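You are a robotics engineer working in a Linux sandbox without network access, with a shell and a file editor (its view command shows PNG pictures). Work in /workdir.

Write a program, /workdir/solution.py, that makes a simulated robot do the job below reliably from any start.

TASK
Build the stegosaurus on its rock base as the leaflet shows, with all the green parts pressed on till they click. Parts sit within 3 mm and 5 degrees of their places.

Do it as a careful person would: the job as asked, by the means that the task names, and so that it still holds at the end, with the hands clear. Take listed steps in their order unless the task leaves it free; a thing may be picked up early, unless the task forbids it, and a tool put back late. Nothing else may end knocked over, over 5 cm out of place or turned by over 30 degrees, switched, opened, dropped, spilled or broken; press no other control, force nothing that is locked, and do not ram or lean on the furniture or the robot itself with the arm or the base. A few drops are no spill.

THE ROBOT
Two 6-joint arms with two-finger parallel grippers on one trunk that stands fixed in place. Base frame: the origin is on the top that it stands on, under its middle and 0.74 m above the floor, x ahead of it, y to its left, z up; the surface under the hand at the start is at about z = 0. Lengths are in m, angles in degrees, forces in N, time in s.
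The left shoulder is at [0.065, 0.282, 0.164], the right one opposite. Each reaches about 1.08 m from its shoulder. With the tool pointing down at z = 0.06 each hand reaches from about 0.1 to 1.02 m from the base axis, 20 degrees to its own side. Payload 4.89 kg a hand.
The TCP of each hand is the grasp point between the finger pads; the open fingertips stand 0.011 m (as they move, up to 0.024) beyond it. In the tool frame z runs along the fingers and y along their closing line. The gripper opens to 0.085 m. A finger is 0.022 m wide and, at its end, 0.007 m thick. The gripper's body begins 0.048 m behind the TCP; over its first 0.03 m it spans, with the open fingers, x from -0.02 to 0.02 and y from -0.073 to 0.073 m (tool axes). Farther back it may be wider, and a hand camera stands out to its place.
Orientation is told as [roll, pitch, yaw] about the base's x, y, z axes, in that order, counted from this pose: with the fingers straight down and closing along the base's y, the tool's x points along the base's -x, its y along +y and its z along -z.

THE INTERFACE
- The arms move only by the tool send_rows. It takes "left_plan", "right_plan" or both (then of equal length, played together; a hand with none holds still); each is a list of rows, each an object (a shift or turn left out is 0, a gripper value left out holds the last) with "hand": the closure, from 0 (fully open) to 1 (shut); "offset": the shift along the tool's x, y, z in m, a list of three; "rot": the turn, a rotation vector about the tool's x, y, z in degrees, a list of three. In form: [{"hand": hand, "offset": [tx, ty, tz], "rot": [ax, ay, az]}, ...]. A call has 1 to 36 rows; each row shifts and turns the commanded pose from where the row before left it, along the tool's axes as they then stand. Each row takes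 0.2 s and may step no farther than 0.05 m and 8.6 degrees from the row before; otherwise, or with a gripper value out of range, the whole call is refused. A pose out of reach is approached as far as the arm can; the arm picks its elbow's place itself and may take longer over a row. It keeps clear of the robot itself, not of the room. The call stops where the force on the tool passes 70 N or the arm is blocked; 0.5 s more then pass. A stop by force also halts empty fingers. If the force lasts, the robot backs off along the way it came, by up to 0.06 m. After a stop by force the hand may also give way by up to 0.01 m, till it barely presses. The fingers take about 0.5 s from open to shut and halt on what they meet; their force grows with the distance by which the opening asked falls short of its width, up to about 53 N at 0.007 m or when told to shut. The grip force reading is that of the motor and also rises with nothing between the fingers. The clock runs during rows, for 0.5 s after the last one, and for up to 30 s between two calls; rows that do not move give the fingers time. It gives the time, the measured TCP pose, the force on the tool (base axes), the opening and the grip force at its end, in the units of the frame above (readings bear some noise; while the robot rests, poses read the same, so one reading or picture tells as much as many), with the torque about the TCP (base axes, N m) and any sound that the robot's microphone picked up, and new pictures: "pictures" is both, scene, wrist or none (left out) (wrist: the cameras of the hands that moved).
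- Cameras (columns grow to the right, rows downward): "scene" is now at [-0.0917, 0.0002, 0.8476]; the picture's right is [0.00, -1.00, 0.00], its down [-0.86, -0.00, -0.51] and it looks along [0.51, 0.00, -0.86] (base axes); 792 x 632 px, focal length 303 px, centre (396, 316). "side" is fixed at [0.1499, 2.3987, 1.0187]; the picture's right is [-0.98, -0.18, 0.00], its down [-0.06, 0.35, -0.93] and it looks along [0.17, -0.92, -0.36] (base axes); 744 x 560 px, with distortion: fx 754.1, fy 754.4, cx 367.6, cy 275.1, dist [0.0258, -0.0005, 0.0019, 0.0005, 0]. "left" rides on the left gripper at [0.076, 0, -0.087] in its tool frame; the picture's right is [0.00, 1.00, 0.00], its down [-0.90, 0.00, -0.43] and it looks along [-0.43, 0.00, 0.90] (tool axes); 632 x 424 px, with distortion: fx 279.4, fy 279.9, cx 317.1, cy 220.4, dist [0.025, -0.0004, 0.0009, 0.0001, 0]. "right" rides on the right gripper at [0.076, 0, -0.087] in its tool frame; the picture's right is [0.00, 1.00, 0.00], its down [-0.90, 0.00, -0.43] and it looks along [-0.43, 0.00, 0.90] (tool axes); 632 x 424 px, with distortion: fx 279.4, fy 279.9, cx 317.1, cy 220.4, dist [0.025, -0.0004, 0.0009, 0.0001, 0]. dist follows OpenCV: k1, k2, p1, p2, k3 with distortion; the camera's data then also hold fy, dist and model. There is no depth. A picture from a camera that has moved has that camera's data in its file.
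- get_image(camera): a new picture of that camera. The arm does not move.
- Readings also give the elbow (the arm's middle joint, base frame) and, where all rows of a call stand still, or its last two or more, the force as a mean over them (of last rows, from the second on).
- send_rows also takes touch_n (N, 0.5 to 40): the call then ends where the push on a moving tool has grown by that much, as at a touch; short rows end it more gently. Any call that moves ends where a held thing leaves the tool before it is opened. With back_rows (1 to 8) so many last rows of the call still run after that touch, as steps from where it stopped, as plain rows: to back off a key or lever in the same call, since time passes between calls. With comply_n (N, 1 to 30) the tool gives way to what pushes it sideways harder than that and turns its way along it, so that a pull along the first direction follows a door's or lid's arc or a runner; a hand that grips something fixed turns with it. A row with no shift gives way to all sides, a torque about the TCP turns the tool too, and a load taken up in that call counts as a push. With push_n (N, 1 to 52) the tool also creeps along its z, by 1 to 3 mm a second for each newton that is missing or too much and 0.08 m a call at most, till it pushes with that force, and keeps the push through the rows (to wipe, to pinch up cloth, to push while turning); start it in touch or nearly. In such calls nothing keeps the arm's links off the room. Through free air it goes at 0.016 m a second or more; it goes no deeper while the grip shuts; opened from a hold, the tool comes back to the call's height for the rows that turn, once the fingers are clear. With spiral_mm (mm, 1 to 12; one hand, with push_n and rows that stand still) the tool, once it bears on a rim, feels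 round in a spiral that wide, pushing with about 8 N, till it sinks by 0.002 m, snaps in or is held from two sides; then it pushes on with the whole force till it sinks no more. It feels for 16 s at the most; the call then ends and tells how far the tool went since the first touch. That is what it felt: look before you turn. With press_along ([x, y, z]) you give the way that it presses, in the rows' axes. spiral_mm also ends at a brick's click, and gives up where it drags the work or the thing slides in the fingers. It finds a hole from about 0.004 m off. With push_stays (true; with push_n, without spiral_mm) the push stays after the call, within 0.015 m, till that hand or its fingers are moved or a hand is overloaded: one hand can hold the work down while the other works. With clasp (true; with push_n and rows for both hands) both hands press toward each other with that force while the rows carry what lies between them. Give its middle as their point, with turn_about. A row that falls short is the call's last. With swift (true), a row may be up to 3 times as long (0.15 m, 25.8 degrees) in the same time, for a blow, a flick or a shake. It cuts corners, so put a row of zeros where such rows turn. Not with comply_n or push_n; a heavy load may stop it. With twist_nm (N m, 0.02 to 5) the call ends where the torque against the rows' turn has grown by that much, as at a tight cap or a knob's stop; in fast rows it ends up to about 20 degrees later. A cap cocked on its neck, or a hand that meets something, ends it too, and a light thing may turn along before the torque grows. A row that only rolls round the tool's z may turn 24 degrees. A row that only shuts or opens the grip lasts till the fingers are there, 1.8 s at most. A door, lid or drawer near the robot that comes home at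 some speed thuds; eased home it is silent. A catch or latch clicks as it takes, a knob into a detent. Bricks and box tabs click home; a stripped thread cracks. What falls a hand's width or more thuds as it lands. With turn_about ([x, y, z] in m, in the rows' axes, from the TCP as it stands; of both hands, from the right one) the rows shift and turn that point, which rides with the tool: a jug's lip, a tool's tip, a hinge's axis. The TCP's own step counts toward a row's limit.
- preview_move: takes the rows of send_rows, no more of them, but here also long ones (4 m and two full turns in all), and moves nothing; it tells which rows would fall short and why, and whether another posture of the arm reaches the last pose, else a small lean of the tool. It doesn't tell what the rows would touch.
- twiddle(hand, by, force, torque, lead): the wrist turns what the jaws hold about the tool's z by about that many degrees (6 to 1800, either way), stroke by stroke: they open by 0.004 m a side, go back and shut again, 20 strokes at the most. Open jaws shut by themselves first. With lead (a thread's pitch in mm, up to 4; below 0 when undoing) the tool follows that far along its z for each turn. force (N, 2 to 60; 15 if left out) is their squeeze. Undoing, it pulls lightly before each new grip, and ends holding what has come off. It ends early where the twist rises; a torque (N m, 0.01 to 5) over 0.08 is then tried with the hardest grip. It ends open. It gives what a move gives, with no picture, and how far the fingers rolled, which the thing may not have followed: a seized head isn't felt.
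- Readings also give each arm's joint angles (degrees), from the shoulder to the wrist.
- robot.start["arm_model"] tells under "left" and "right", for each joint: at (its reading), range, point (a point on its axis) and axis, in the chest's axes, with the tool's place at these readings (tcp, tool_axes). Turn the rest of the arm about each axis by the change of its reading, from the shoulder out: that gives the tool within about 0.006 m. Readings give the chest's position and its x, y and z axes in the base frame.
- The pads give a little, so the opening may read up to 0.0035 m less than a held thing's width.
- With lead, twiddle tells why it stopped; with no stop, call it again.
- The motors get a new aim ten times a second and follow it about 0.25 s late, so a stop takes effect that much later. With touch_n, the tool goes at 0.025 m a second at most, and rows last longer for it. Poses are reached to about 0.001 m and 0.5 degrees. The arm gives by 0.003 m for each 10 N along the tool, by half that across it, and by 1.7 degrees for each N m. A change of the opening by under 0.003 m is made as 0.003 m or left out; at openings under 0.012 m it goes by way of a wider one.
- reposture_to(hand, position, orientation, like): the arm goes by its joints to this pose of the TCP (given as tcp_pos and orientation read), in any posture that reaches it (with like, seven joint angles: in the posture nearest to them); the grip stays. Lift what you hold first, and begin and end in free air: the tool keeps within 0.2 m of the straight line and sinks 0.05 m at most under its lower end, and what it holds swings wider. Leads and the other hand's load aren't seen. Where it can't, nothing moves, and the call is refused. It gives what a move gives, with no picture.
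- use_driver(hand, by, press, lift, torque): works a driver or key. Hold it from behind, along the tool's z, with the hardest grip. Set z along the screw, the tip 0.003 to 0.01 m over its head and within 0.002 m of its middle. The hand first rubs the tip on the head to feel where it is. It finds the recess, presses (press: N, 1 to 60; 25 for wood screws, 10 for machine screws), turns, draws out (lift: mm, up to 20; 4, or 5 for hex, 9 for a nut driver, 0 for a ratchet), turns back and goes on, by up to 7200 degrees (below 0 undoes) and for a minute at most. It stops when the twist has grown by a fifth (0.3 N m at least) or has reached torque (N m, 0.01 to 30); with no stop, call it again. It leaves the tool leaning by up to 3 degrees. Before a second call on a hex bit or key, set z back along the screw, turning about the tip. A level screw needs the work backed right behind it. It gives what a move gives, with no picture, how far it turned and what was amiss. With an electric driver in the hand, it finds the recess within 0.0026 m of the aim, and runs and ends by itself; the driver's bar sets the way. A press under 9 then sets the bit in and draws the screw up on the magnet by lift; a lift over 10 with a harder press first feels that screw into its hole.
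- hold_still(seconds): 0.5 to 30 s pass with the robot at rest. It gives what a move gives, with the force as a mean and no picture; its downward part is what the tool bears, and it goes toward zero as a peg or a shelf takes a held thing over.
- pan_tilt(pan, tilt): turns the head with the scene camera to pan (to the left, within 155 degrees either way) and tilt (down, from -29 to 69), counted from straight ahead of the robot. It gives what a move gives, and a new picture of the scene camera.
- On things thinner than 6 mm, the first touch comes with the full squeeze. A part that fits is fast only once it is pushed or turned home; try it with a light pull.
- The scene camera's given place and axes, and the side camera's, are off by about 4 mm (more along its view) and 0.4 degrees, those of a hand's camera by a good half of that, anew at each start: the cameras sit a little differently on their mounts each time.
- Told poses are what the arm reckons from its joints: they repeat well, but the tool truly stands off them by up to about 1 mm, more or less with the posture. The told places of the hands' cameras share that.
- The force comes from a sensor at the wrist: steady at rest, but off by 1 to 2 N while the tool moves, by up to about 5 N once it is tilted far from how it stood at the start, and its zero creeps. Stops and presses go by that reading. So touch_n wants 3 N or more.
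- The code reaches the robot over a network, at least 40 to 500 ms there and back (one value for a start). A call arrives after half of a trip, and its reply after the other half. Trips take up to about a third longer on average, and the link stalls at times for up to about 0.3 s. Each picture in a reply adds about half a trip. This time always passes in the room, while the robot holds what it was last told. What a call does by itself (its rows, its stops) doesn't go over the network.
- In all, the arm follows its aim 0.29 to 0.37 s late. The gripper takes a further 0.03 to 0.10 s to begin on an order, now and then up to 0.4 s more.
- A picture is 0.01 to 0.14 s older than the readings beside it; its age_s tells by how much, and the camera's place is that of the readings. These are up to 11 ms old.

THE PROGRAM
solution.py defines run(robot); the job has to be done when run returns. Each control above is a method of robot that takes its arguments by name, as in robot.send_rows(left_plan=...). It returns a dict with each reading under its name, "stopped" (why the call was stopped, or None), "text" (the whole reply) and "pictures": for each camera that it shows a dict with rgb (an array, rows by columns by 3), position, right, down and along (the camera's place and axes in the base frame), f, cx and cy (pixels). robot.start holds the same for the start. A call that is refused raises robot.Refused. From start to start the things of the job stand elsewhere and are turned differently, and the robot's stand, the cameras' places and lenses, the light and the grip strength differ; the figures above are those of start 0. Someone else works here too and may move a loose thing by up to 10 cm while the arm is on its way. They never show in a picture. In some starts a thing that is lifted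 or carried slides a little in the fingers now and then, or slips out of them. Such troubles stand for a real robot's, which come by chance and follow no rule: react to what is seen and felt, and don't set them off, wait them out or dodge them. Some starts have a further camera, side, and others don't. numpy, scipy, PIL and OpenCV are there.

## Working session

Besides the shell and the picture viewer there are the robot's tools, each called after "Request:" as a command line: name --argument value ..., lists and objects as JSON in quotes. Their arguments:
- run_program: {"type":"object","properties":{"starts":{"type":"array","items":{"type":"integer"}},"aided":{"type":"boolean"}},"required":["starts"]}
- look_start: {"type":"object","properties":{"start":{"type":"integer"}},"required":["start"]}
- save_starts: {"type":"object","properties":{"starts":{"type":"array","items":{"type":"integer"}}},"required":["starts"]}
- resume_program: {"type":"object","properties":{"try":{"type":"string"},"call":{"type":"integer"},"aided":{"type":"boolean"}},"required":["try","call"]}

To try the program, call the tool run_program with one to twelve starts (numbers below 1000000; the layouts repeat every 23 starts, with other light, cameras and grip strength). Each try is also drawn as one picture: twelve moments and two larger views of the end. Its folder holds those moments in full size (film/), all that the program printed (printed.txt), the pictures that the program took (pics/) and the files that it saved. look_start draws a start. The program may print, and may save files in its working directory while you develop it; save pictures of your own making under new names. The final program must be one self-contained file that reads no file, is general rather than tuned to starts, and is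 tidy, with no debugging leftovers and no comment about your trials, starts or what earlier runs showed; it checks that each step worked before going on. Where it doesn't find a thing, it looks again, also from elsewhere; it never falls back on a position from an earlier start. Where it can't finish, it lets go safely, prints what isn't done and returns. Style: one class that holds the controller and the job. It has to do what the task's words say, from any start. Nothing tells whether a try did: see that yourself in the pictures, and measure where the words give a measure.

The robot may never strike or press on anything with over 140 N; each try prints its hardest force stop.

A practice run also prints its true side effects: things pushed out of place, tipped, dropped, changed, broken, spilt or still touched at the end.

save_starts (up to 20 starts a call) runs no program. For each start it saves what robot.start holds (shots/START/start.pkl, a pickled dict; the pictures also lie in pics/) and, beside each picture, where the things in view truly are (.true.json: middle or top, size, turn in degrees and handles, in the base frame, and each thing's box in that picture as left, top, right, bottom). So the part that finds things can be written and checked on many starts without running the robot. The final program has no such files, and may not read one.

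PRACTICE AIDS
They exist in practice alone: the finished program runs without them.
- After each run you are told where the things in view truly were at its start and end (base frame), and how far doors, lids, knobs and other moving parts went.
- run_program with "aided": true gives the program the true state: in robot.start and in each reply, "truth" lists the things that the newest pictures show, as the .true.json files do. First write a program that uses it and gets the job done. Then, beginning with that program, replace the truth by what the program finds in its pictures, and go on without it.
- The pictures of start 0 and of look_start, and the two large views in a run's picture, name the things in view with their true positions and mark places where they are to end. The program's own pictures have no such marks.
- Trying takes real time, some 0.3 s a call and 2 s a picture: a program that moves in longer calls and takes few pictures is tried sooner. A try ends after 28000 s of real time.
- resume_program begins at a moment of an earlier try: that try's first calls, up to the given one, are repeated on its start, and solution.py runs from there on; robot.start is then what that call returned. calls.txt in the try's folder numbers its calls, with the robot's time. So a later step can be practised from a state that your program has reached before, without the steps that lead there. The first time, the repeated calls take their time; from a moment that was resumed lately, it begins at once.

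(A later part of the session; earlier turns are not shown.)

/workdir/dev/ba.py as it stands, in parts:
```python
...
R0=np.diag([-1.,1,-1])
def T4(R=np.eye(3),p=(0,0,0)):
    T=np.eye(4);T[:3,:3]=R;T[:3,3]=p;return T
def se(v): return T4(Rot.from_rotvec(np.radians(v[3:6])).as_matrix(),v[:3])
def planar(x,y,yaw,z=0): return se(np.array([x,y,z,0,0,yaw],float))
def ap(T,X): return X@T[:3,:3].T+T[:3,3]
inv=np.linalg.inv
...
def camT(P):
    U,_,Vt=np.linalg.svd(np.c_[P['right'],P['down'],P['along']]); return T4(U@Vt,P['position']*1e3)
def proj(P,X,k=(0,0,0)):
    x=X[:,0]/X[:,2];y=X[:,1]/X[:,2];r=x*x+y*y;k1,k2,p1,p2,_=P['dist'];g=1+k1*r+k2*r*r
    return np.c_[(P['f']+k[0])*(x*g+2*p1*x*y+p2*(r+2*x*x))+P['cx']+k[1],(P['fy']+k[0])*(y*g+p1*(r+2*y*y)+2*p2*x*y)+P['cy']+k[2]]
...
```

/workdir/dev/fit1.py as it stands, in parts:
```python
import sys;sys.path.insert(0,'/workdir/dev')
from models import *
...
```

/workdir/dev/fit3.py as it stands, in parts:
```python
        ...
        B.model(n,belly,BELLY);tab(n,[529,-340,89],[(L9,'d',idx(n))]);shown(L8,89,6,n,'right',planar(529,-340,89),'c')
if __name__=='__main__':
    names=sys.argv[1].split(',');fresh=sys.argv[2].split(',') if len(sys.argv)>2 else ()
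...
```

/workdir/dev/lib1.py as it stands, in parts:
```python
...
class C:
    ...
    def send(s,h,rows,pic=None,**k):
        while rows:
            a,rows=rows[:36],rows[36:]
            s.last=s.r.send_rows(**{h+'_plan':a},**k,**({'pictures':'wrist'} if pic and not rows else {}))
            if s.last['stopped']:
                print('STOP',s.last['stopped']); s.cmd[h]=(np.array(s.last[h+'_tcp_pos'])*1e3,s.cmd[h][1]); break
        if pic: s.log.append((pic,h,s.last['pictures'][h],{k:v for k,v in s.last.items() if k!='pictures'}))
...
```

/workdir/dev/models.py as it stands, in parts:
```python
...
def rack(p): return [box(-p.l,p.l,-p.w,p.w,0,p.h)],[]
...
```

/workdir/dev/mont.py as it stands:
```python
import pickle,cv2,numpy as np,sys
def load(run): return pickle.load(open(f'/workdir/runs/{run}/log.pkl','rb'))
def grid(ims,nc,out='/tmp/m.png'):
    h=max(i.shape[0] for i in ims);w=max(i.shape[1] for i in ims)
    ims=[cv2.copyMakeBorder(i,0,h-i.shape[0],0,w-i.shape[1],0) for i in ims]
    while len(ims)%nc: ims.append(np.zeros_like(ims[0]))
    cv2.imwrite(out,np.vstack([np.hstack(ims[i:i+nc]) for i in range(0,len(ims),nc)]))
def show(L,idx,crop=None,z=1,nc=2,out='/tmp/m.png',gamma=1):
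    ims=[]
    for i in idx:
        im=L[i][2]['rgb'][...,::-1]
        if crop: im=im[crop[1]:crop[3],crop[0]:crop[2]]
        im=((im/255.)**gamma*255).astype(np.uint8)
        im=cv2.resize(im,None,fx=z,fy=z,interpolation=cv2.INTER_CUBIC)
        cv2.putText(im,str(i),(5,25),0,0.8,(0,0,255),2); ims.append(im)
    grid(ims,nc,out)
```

View /workdir/runs/010_start7/film.png

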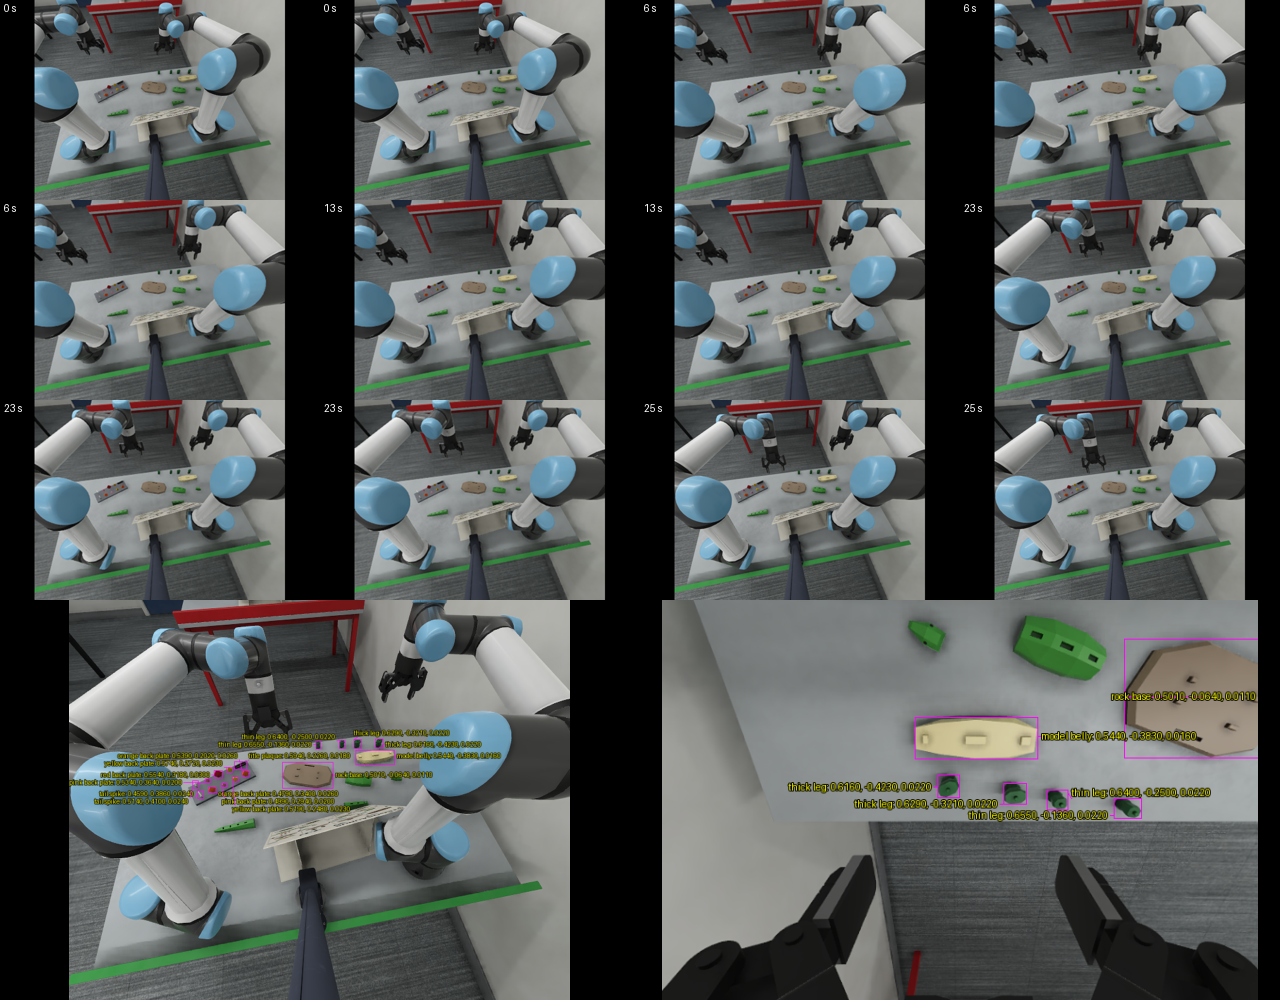

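```bash
cd /workdir
cat > dev/leaf.py <<'E'
import sys; sys.path.insert(0,'/workdir/dev')
from mont import *; from ba import *
import time
def prj(P,X):
    Q=dict(P); Q.setdefault('fy',P['f']); Q.setdefault('dist',np.zeros(5))
    return proj(Q,ap(inv(camT(P)),X),(0,-.5,-.5))
def vote(P,segs,x0,x1,y0,y1,yaws,res):
    img=cv2.GaussianBlur(P['rgb'].astype(np.float32),(0,0),.8); img=np.log(img+15)
    pts=[];dirs=[]
    for a,b,n in segs:
        a,b=np.array(a,float),np.array(b,float)
        for t in (np.arange(n)+.5)/n: pts.append(a+(b-a)*t);dirs.append((b-a)/np.linalg.norm(b-a))
    pts=np.array(pts);dirs=np.array(dirs)
    gx=cv2.Sobel(img,-1,1,0)/8;gy=cv2.Sobel(img,-1,0,1)/8
    F=((gx+1j*gy)**2).mean(2);F=F/(abs(F)+0.02**2);F=np.dstack([F.real,F.imag]).astype(np.float32)
    G=np.stack(np.meshgrid(np.arange(x0,x1,res),np.arange(y0,y1,res),[0]),-1).reshape(-1,3)
    best=(-1,)
    for yaw in yaws:
        R=planar(0,0,yaw)[:3,:3];X=(G[:,None]+pts@R.T);sh=X.shape[:2]
        u=prj(P,X.reshape(-1,3));t=prj(P,(X+dirs@R.T).reshape(-1,3))-u;t=(t[:,0]+1j*t[:,1]).reshape(sh);t=-(t/abs(t))**2
        f=cv2.remap(F,u.reshape(*sh,2).astype(np.float32),None,cv2.INTER_LINEAR)
        s=(f[...,0]*t.real+f[...,1]*t.imag).mean(1);k=s.argmax()
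        if s[k]>best[0]: best=(s[k],*G[k,:2],yaw)
    return best
C=np.array([[-210,0,0],[210,0,0],[210,150,255],[-210,150,255.]])
segs=[(C[0],C[1],14),(C[1],C[2],6),(C[2],C[3],14),(C[3],C[0],6)]
if __name__=='__main__':
    ims=[];out={}
    for i in range(23):
        P=pickle.load(open(f'/workdir/shots/{i}/start.pkl','rb'))['pictures']['scene'];t=time.time()
        b=vote(P,segs,180,380,-200,250,np.arange(70,111,2),5)
        b=vote(P,segs,b[1]-8,b[1]+8,b[2]-12,b[2]+12,np.arange(b[3]-2,b[3]+2,.4),1)
        T=planar(*b[1:]);W=ap(T,C);print(i,np.round(b,2),W[2].round(),W[3].round(),round(time.time()-t,1));out[i]=b[1:]
        im=P['rgb'][...,::-1].copy();u=prj(P,W)
        for q in u: cv2.circle(im,tuple(q.round().astype(int)),4,(0,0,255),1)
        c=u.mean(0).astype(int);im=im[c[1]-60:c[1]+60,c[0]-200:c[0]+200].copy();cv2.putText(im,str(i),(5,20),0,0.7,(0,0,255),2);ims.append(im)
    grid(ims,4);pickle.dump(out,open('/workdir/dev/leaf.pkl','wb'))
E
python3 dev/leaf.py
```

```text
0 [  0.78 342.    69.    88.  ] [199. 284. 255.] [ 185. -136.  255.] 0.2
1 [  0.79 327.   -14.    88.8 ] [181. 199. 255.] [ 173. -221.  255.] 0.2
2 [  0.82 310.    39.   100.  ] [126. 220. 255.] [ 199. -194.  255.] 0.2
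3 [  0.84 282.   -27.    96.4 ] [110. 165. 255.] [ 156. -252.  255.] 0.2
4 [   0.85  310.   -124.     88.  ] [167.  91. 255.] [ 153. -329.  255.] 0.2
5 [  0.76 324.     4.    82.8 ] [202. 231. 255.] [ 149. -186.  255.] 0.2
6 [  0.78 262.   -88.    93.6 ] [ 99. 112. 255.] [ 125. -307.  255.] 0.2
7 [  0.84 264.   -90.    93.2 ] [103. 111. 255.] [ 126. -308.  255.] 0.2
8 [  0.76 288.    15.    94.4 ] [122. 213. 255.] [ 155. -206.  255.] 0.2
9 [  0.77 307.   -29.    84.  ] [180. 196. 255.] [ 136. -222.  255.] 0.2
10 [  0.79 287.    20.    97.2 ] [112. 210. 255.] [ 165. -207.  255.] 0.2
11 [  0.81 329.    94.    92.  ] [172. 299. 255.] [ 186. -121.  255.] 0.2
12 [  0.77 262.    67.    88.8 ] [116. 280. 255.] [ 108. -140.  255.] 0.2
13 [  0.67 320.     5.    94.4 ] [154. 203. 255.] [ 187. -216.  255.] 0.2
14 [  0.81 268.    30.    92.  ] [111. 235. 255.] [ 125. -185.  255.] 0.3
15 [  0.85 277.   -73.    87.2 ] [137. 144. 255.] [ 117. -275.  255.] 0.2
16 [   0.77  300.   -127.     91.2 ] [146.  80. 255.] [ 154. -340.  255.] 0.2
17 [  0.95 316.    72.    86.8 ] [178. 290. 255.] [ 155. -129.  255.] 0.2
18 [  0.82 303.   -37.    90.4 ] [152. 172. 255.] [ 154. -248.  255.] 0.2
19 [  0.8 275.  -95.   90. ] [125. 115. 255.] [ 125. -305.  255.] 0.2
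20 [  0.82 304.   -52.    91.6 ] [148. 154. 255.] [ 160. -266.  255.] 0.2
21 [   0.87  292.   -129.     86.4 ] [155.  90. 255.] [ 129. -329.  255.] 0.2
22 [  0.86 291.   -47.    86.  ] [156. 173. 255.] [ 127. -246.  255.] 0.2
```

View /tmp/m.png

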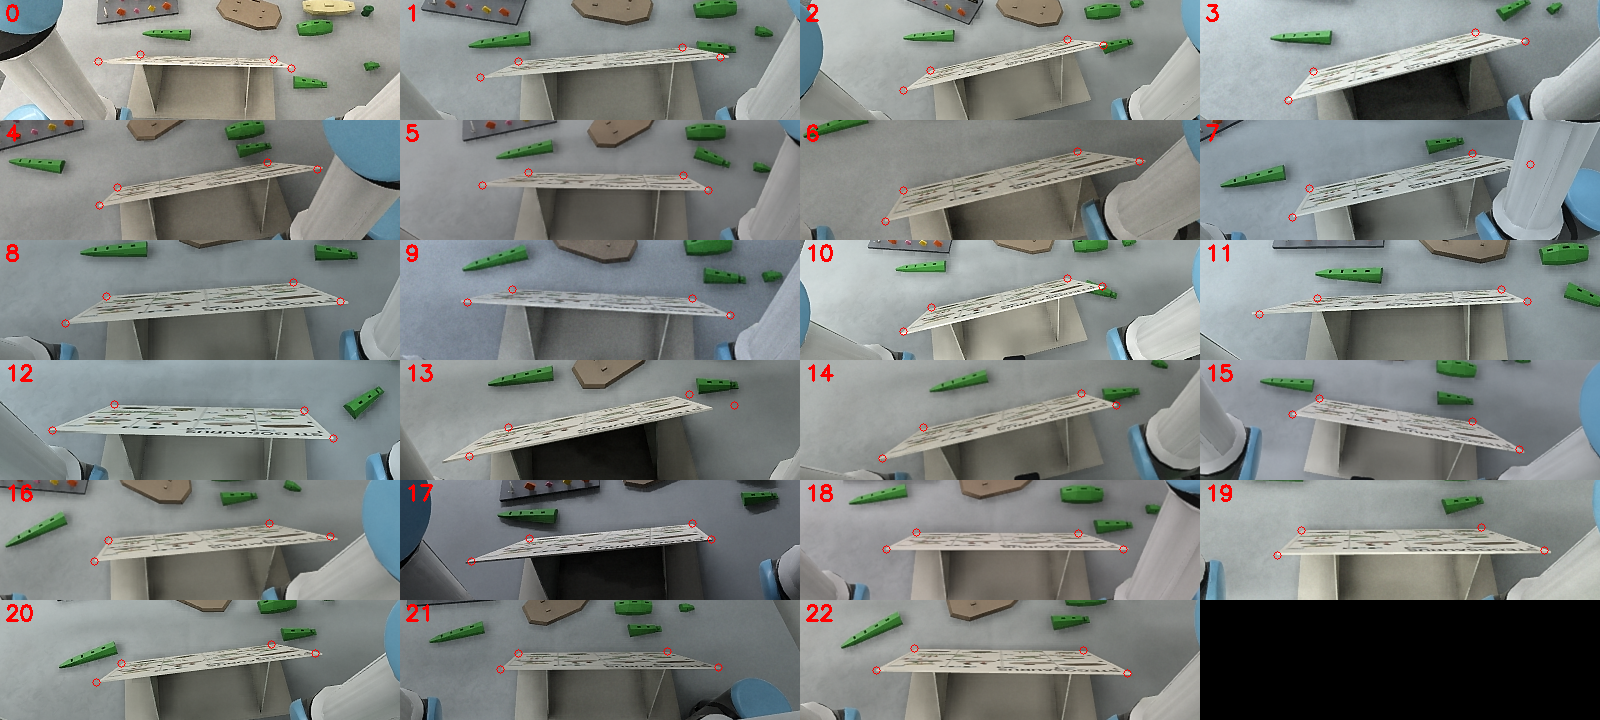

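```bash
cd /workdir; cat > dev/arm.py <<'E'
import sys; sys.path.insert(0,'/workdir/dev')
from ba import *
import json
def ori(r,p,y): return Rot.from_euler('xyz',[r,p,y],degrees=True).as_matrix()@R0
class Arm:
    def __init__(s,st,h):
        m=st['arm_model'][h];k=[0,1,3,4,5,6];c=np.array(st['chest position'])*1e3
        s.q0=np.array(m['at'])[k];s.p=np.array(m['point'])[k]*1e3+c;s.a=np.array(m['axis'])[k];s.T0=T4(np.array(m['tool_axes']).T,np.array(m['tcp'])*1e3+c)
    def fk(s,q):
        T=np.eye(4);P=[];A=[]
        for p,a,d in zip(s.p,s.a,q-s.q0):
            P.append(ap(T,p[None])[0]);A.append(T[:3,:3]@a);R=Rot.from_rotvec(a*d,degrees=True).as_matrix();T=T@T4(R,p-R@p)
        return T@s.T0,np.array(P),np.array(A)
    def ik(s,G,q=None):
        q=s.q0.copy() if q is None else q.copy()
        for i in range(60):
            T,P,A=s.fk(q);e=np.r_[G[:3,3]-T[:3,3],300*Rot.from_matrix(G[:3,:3]@T[:3,:3].T).as_rotvec()]
            if np.linalg.norm(e)<.5: return q
            J=np.r_[np.cross(A,T[:3,3]-P).T,300*A.T];d=np.degrees(np.linalg.solve(J.T@J+100*np.eye(6),J.T@e));q+=d*min(1,25/abs(d).max())
        return None
    def links(s,q):
        T,P,A=s.fk(q);el=P[2]+A[1]*((P[1]-P[2])@A[1])
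        return {'upper':(P[1],el,50),'shoulder':(P[0],P[1]+(P[1]-P[0])*.145,60),'fore':(P[2],P[3],42),'w1':(P[3],P[4],45),'w2':(P[4],P[5],45),'w3':(P[5],ap(T,np.array([[0,0,-60.]]))[0],42)}
def gap(T,L):
    B=T@se(np.array([0,0,0,-30.5,0,0.]));out={}
    for n,(a,b,r) in L.items():
        X=ap(inv(B),a+(b-a)*np.linspace(0,1,60)[:,None]);out[n]=np.linalg.norm(X-np.clip(X,[-210,0,0],[210,3,297]),axis=1).min()-r
    return out
LEAF=pickle.load(open('/workdir/dev/leaf.pkl','rb'));LEAF[13]=(316,30,94.4)
def things(i):
    return json.load(open(f'/workdir/shots/{i}/pics/000_scene.true.json'))['things']
if __name__=='__main__':
  for i in range(23):
    st=pickle.load(open(f'/workdir/shots/{i}/start.pkl','rb'));A={h:Arm(st,h) for h in('left','right')};T=planar(*LEAF[i]);s='%2d start %4.0f %4.0f|'%(i,*[min(gap(T,A[h].links(A[h].q0)).values()) for h in A])
    th=things(i);rack=[]
    def g(h,p,z): 
        q=A[h].ik(T4(ori(0,0,0),[p[0],p[1],z]));return min(gap(T,A[h].links(q)).values())
    for t in th:
        c=np.array(t['centre'])*1e3
        if 'leg' in t['name']: s+=' leg %4.0f'%g('right',c,45)
        elif 'belly' in t['name']: s+=' belly %4.0f'%g('right',c,26)
        elif 'base' in t['name']: B=planar(c[0],c[1],t['yaw'])
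        else: rack.append(g('left',c,42))
    s+=' rack %4.0f'%min(rack)
    for h,x,y,z in(('right',45,-19,55),('right',-144,0,105),('right',0,0,76),('left',0,-46,45),('left',-111,0,120),('left',175,0,110)):
        s+=' %s%d %4.0f'%(h[0],x,g(h,ap(B,np.array([[x,y,0.]]))[0],z))
    print(s)
E
python3 dev/arm.py
```

```text
 0 start   63  143| belly  120 leg  107 leg  118 leg  112 leg  109 rack   26 r45  126 r-144  154 r0  144 l0   77 l-111  113 l175   86
 1 start   76   74| belly   44 leg   46 leg   38 leg   67 leg   36 rack   59 r45   87 r-144  105 r0  102 l0   88 l-111  121 l175  106
 2 start   56  114| belly   75 leg   92 leg   72 leg   75 leg   69 rack   17 r45  117 r-144  104 r0  135 l0   39 l-111   72 l175   48
 3 start   90   70| belly   12 leg    5 leg    4 leg   10 leg    2 rack   62 r45   51 r-144   44 r0   59 l0   47 l-111   43 l175   86
 4 start  163   64| belly  -11 leg   27 leg   13 leg   -2 leg  -24 rack  143 r45   55 r-144   28 r0   56 l0  128 l-111  103 l175  159
 5 start  121   75| belly   60 leg   55 leg   58 leg   55 leg   58 rack   53 r45   92 r-144   77 r0   96 l0   97 l-111   94 l175  102
 6 start  101   29| belly  -33 leg    6 leg  -50 leg  -38 leg  -49 rack   99 r45   29 r-144   39 r0   40 l0  107 l-111  119 l175  126
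 7 start  108   14| belly  -42 leg  -19 leg  -29 leg  -38 leg  -50 rack  100 r45   24 r-144   35 r0   35 l0   95 l-111  110 l175  122
 8 start   51   47| belly   46 leg   43 leg   39 leg   36 leg   42 rack   22 r45   89 r-144   84 r0   98 l0   47 l-111   57 l175   79
 9 start  112   34| belly   26 leg   15 leg   16 leg   20 leg   11 rack   59 r45   59 r-144   88 r0   76 l0   98 l-111  138 l175  104
10 start   52   94| belly   48 leg   57 leg   43 leg   40 leg   44 rack   13 r45   81 r-144  103 r0   97 l0   30 l-111   61 l175   43
11 start   77  171| belly  138 leg  123 leg  130 leg  130 leg  127 rack    3 r45  146 r-144  146 r0  153 l0   71 l-111  102 l175   75
12 start   25   94| belly   82 leg   86 leg   84 leg   84 leg   76 rack  -37 r45  103 r-144  101 r0  110 l0   23 l-111   34 l175   49
13 start   35  119| belly   75 leg   61 leg   65 leg   63 leg   69 rack   18 r45  124 r-144  109 r0  131 l0   68 l-111   70 l175   89
14 start   31   68| belly   53 leg   47 leg   52 leg   54 leg   42 rack   -1 r45   64 r-144   75 r0   76 l0   15 l-111   35 l175   34
15 start   95   28| belly  -36 leg  -16 leg  -34 leg    2 leg  -32 rack   87 r45   17 r-144   40 r0   29 l0   84 l-111  117 l175   99
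16 start  156   62| belly  -11 leg   18 leg    3 leg   15 leg  -38 rack  145 r45   63 r-144   83 r0   78 l0  149 l-111  132 l175  167
17 start   68  117| belly  108 leg  110 leg  111 leg  104 leg  101 rack   27 r45  126 r-144  126 r0  135 l0   66 l-111   72 l175  104
18 start   90   39| belly    7 leg   34 leg    3 leg   27 leg    5 rack   73 r45   71 r-144   56 r0   76 l0   83 l-111   84 l175  127
19 start  107   35| belly  -33 leg  -23 leg  -35 leg  -45 leg  -49 rack  106 r45   23 r-144   49 r0   37 l0  100 l-111  131 l175  118
20 start  115   68| belly    8 leg    9 leg  -11 leg   -1 leg  -12 rack   76 r45   50 r-144   78 r0   66 l0   71 l-111  109 l175   90
21 start  147   70| belly  -30 leg  -13 leg  -50 leg  -19 leg  -50 rack  141 r45   54 r-144   28 r0   54 l0  148 l-111  135 l175  123
22 start   90   44| belly    4 leg   -8 leg   -7 leg   -5 leg   -0 rack   67 r45   55 r-144   41 r0   60 l0   95 l-111  100 l175  125
```

```bash
cd /workdir
cat > /tmp/col.py <<'E'
import sys; sys.path.insert(0,'/workdir/dev')
from leaf import *; from arm import things
import matplotlib; matplotlib.use('Agg'); import matplotlib.pyplot as plt
E
python3 -c "import matplotlib" 2>&1; cat > /tmp/col.py <<'E'
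import sys; sys.path.insert(0,'/workdir/dev')
from leaf import *; from arm import things
D={}
for i in range(1,13):
    L=load(f'010_start{i}')
    for n,h,P,r in L[:5]:
        im=cv2.GaussianBlur(P['rgb'].astype(np.float32),(0,0),.7)+4;lg=np.log(im);ch=np.dstack([lg[...,0]-lg[...,1],lg[...,2]-lg[...,1]])
        w=np.median(ch[:260].reshape(-1,2),0);v=np.median(lg[:260,:,1])
        if n in('r1','r2','l1'): print(i,n,w.round(2),np.exp(v).round(),end=' | ')
        for t in things(i):
            c=np.array(t['centre'])*1e3
            if 'base' in t['name']: c[2]=14
            if 'belly' in t['name']: c=ap(planar(c[0],c[1],t['yaw']),np.array([[40,0,24.]]))[0]
            if 'plate' in t['name']: c[2]+=6
            if 'spike' in t['name']: c[2]=15
            u=prj(P,c[None])[0].round().astype(int)
            if 20<u[0]<610 and 10<u[1]<255: D.setdefault(t['name'],[]).append([*(ch[u[1],u[0]]-w),lg[u[1],u[0],1]-v])
    print()
for k,v in D.items(): print(k,len(v),np.percentile(v,[3,50,97],axis=0).T.round(2).tolist())
E
python3 /tmp/col.py
```

```text
Traceback (most recent call last):
  File "<string>", line 1, in <module>
    import matplotlib
ModuleNotFoundError: No module named 'matplotlib'
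1 r1 [-0.08 -0.  ] 138.0 | 1 r2 [-0.08  0.  ] 144.0 | 1 l1 [-0.05  0.01] 152.0 | 
2 r1 [-0.02 -0.03] 153.0 | 2 r2 [-0.02 -0.03] 166.0 | 2 l1 [ 0.03 -0.02] 200.0 | 
3 r1 [-0.03 -0.  ] 140.0 | 3 r2 [-0.03 -0.  ] 145.0 | 3 l1 [-0.03  0.01] 149.0 | 
4 r1 [ 0.02 -0.06] 139.0 | 4 r2 [ 0.02 -0.06] 137.0 | 4 l1 [ 0.01 -0.03] 156.0 | 
5 r1 [ 0.   -0.01] 154.0 | 5 r2 [ 0.   -0.01] 146.0 | 5 l1 [-0.02 -0.  ] 181.0 | 
6 r1 [-0.04 -0.02] 142.0 | 6 r2 [-0.04 -0.02] 144.0 | 6 l1 [-0.01 -0.03] 167.0 | 
7 r1 [-0. -0.] 160.0 | 7 r2 [-0. -0.] 157.0 | 7 l1 [-0.01 -0.01] 165.0 | 
8 r1 [-0.05 -0.01] 139.0 | 8 r2 [-0.05 -0.  ] 145.0 | 8 l1 [-0.12  0.05] 123.0 | 
9 r1 [-0.08  0.05] 125.0 | 9 r2 [-0.08  0.05] 133.0 | 9 l1 [-0.1   0.09] 141.0 | 
10 r1 [-0.09  0.02] 178.0 | 10 r2 [-0.09  0.02] 178.0 | 10 l1 [-0.05  0.01] 180.0 | 
11 r1 [-0.06  0.  ] 148.0 | 11 r2 [-0.05  0.  ] 139.0 | 11 l1 [-0.04  0.04] 160.0 | 
12 r1 [-0.06  0.  ] 141.0 | 12 r2 [-0.06  0.  ] 141.0 | 12 l1 [-0.03 -0.01] 161.0 | 
rock base 60 [[0.11, 0.16, 0.17], [-0.21, -0.18, -0.1], [-0.32, -0.21, 0.06]]
model belly 34 [[0.07, 0.08, 0.09], [-0.31, -0.27, -0.2], [0.15, 0.32, 0.42]]
thick leg 51 [[-0.92, -0.72, -0.3], [-0.67, -0.57, -0.25], [-0.8, -0.49, -0.21]]
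thin leg 54 [[-0.82, -0.69, -0.28], [-0.63, -0.55, -0.23], [-0.78, -0.53, -0.17]]
red back plate 25 [[0.32, 0.98, 1.3], [-0.01, 0.04, 0.09], [-1.53, -1.1, -0.31]]
orange back plate 58 [[0.44, 0.78, 0.92], [-0.9, -0.6, -0.23], [-1.13, -0.8, -0.3]]
yellow back plate 64 [[0.1, 0.2, 0.27], [-1.72, -0.99, -0.29], [-0.45, -0.12, 0.11]]
title plaque 31 [[-0.01, 0.02, 0.06], [-0.09, 0.0, 0.03], [-1.44, -1.01, -0.41]]
pink back plate 51 [[0.22, 0.46, 0.66], [0.09, 0.16, 0.25], [-0.84, -0.43, -0.06]]
tail spike 40 [[0.0, 0.03, 0.06], [-0.05, -0.03, 0.02], [-0.9, -0.27, 0.11]]
```

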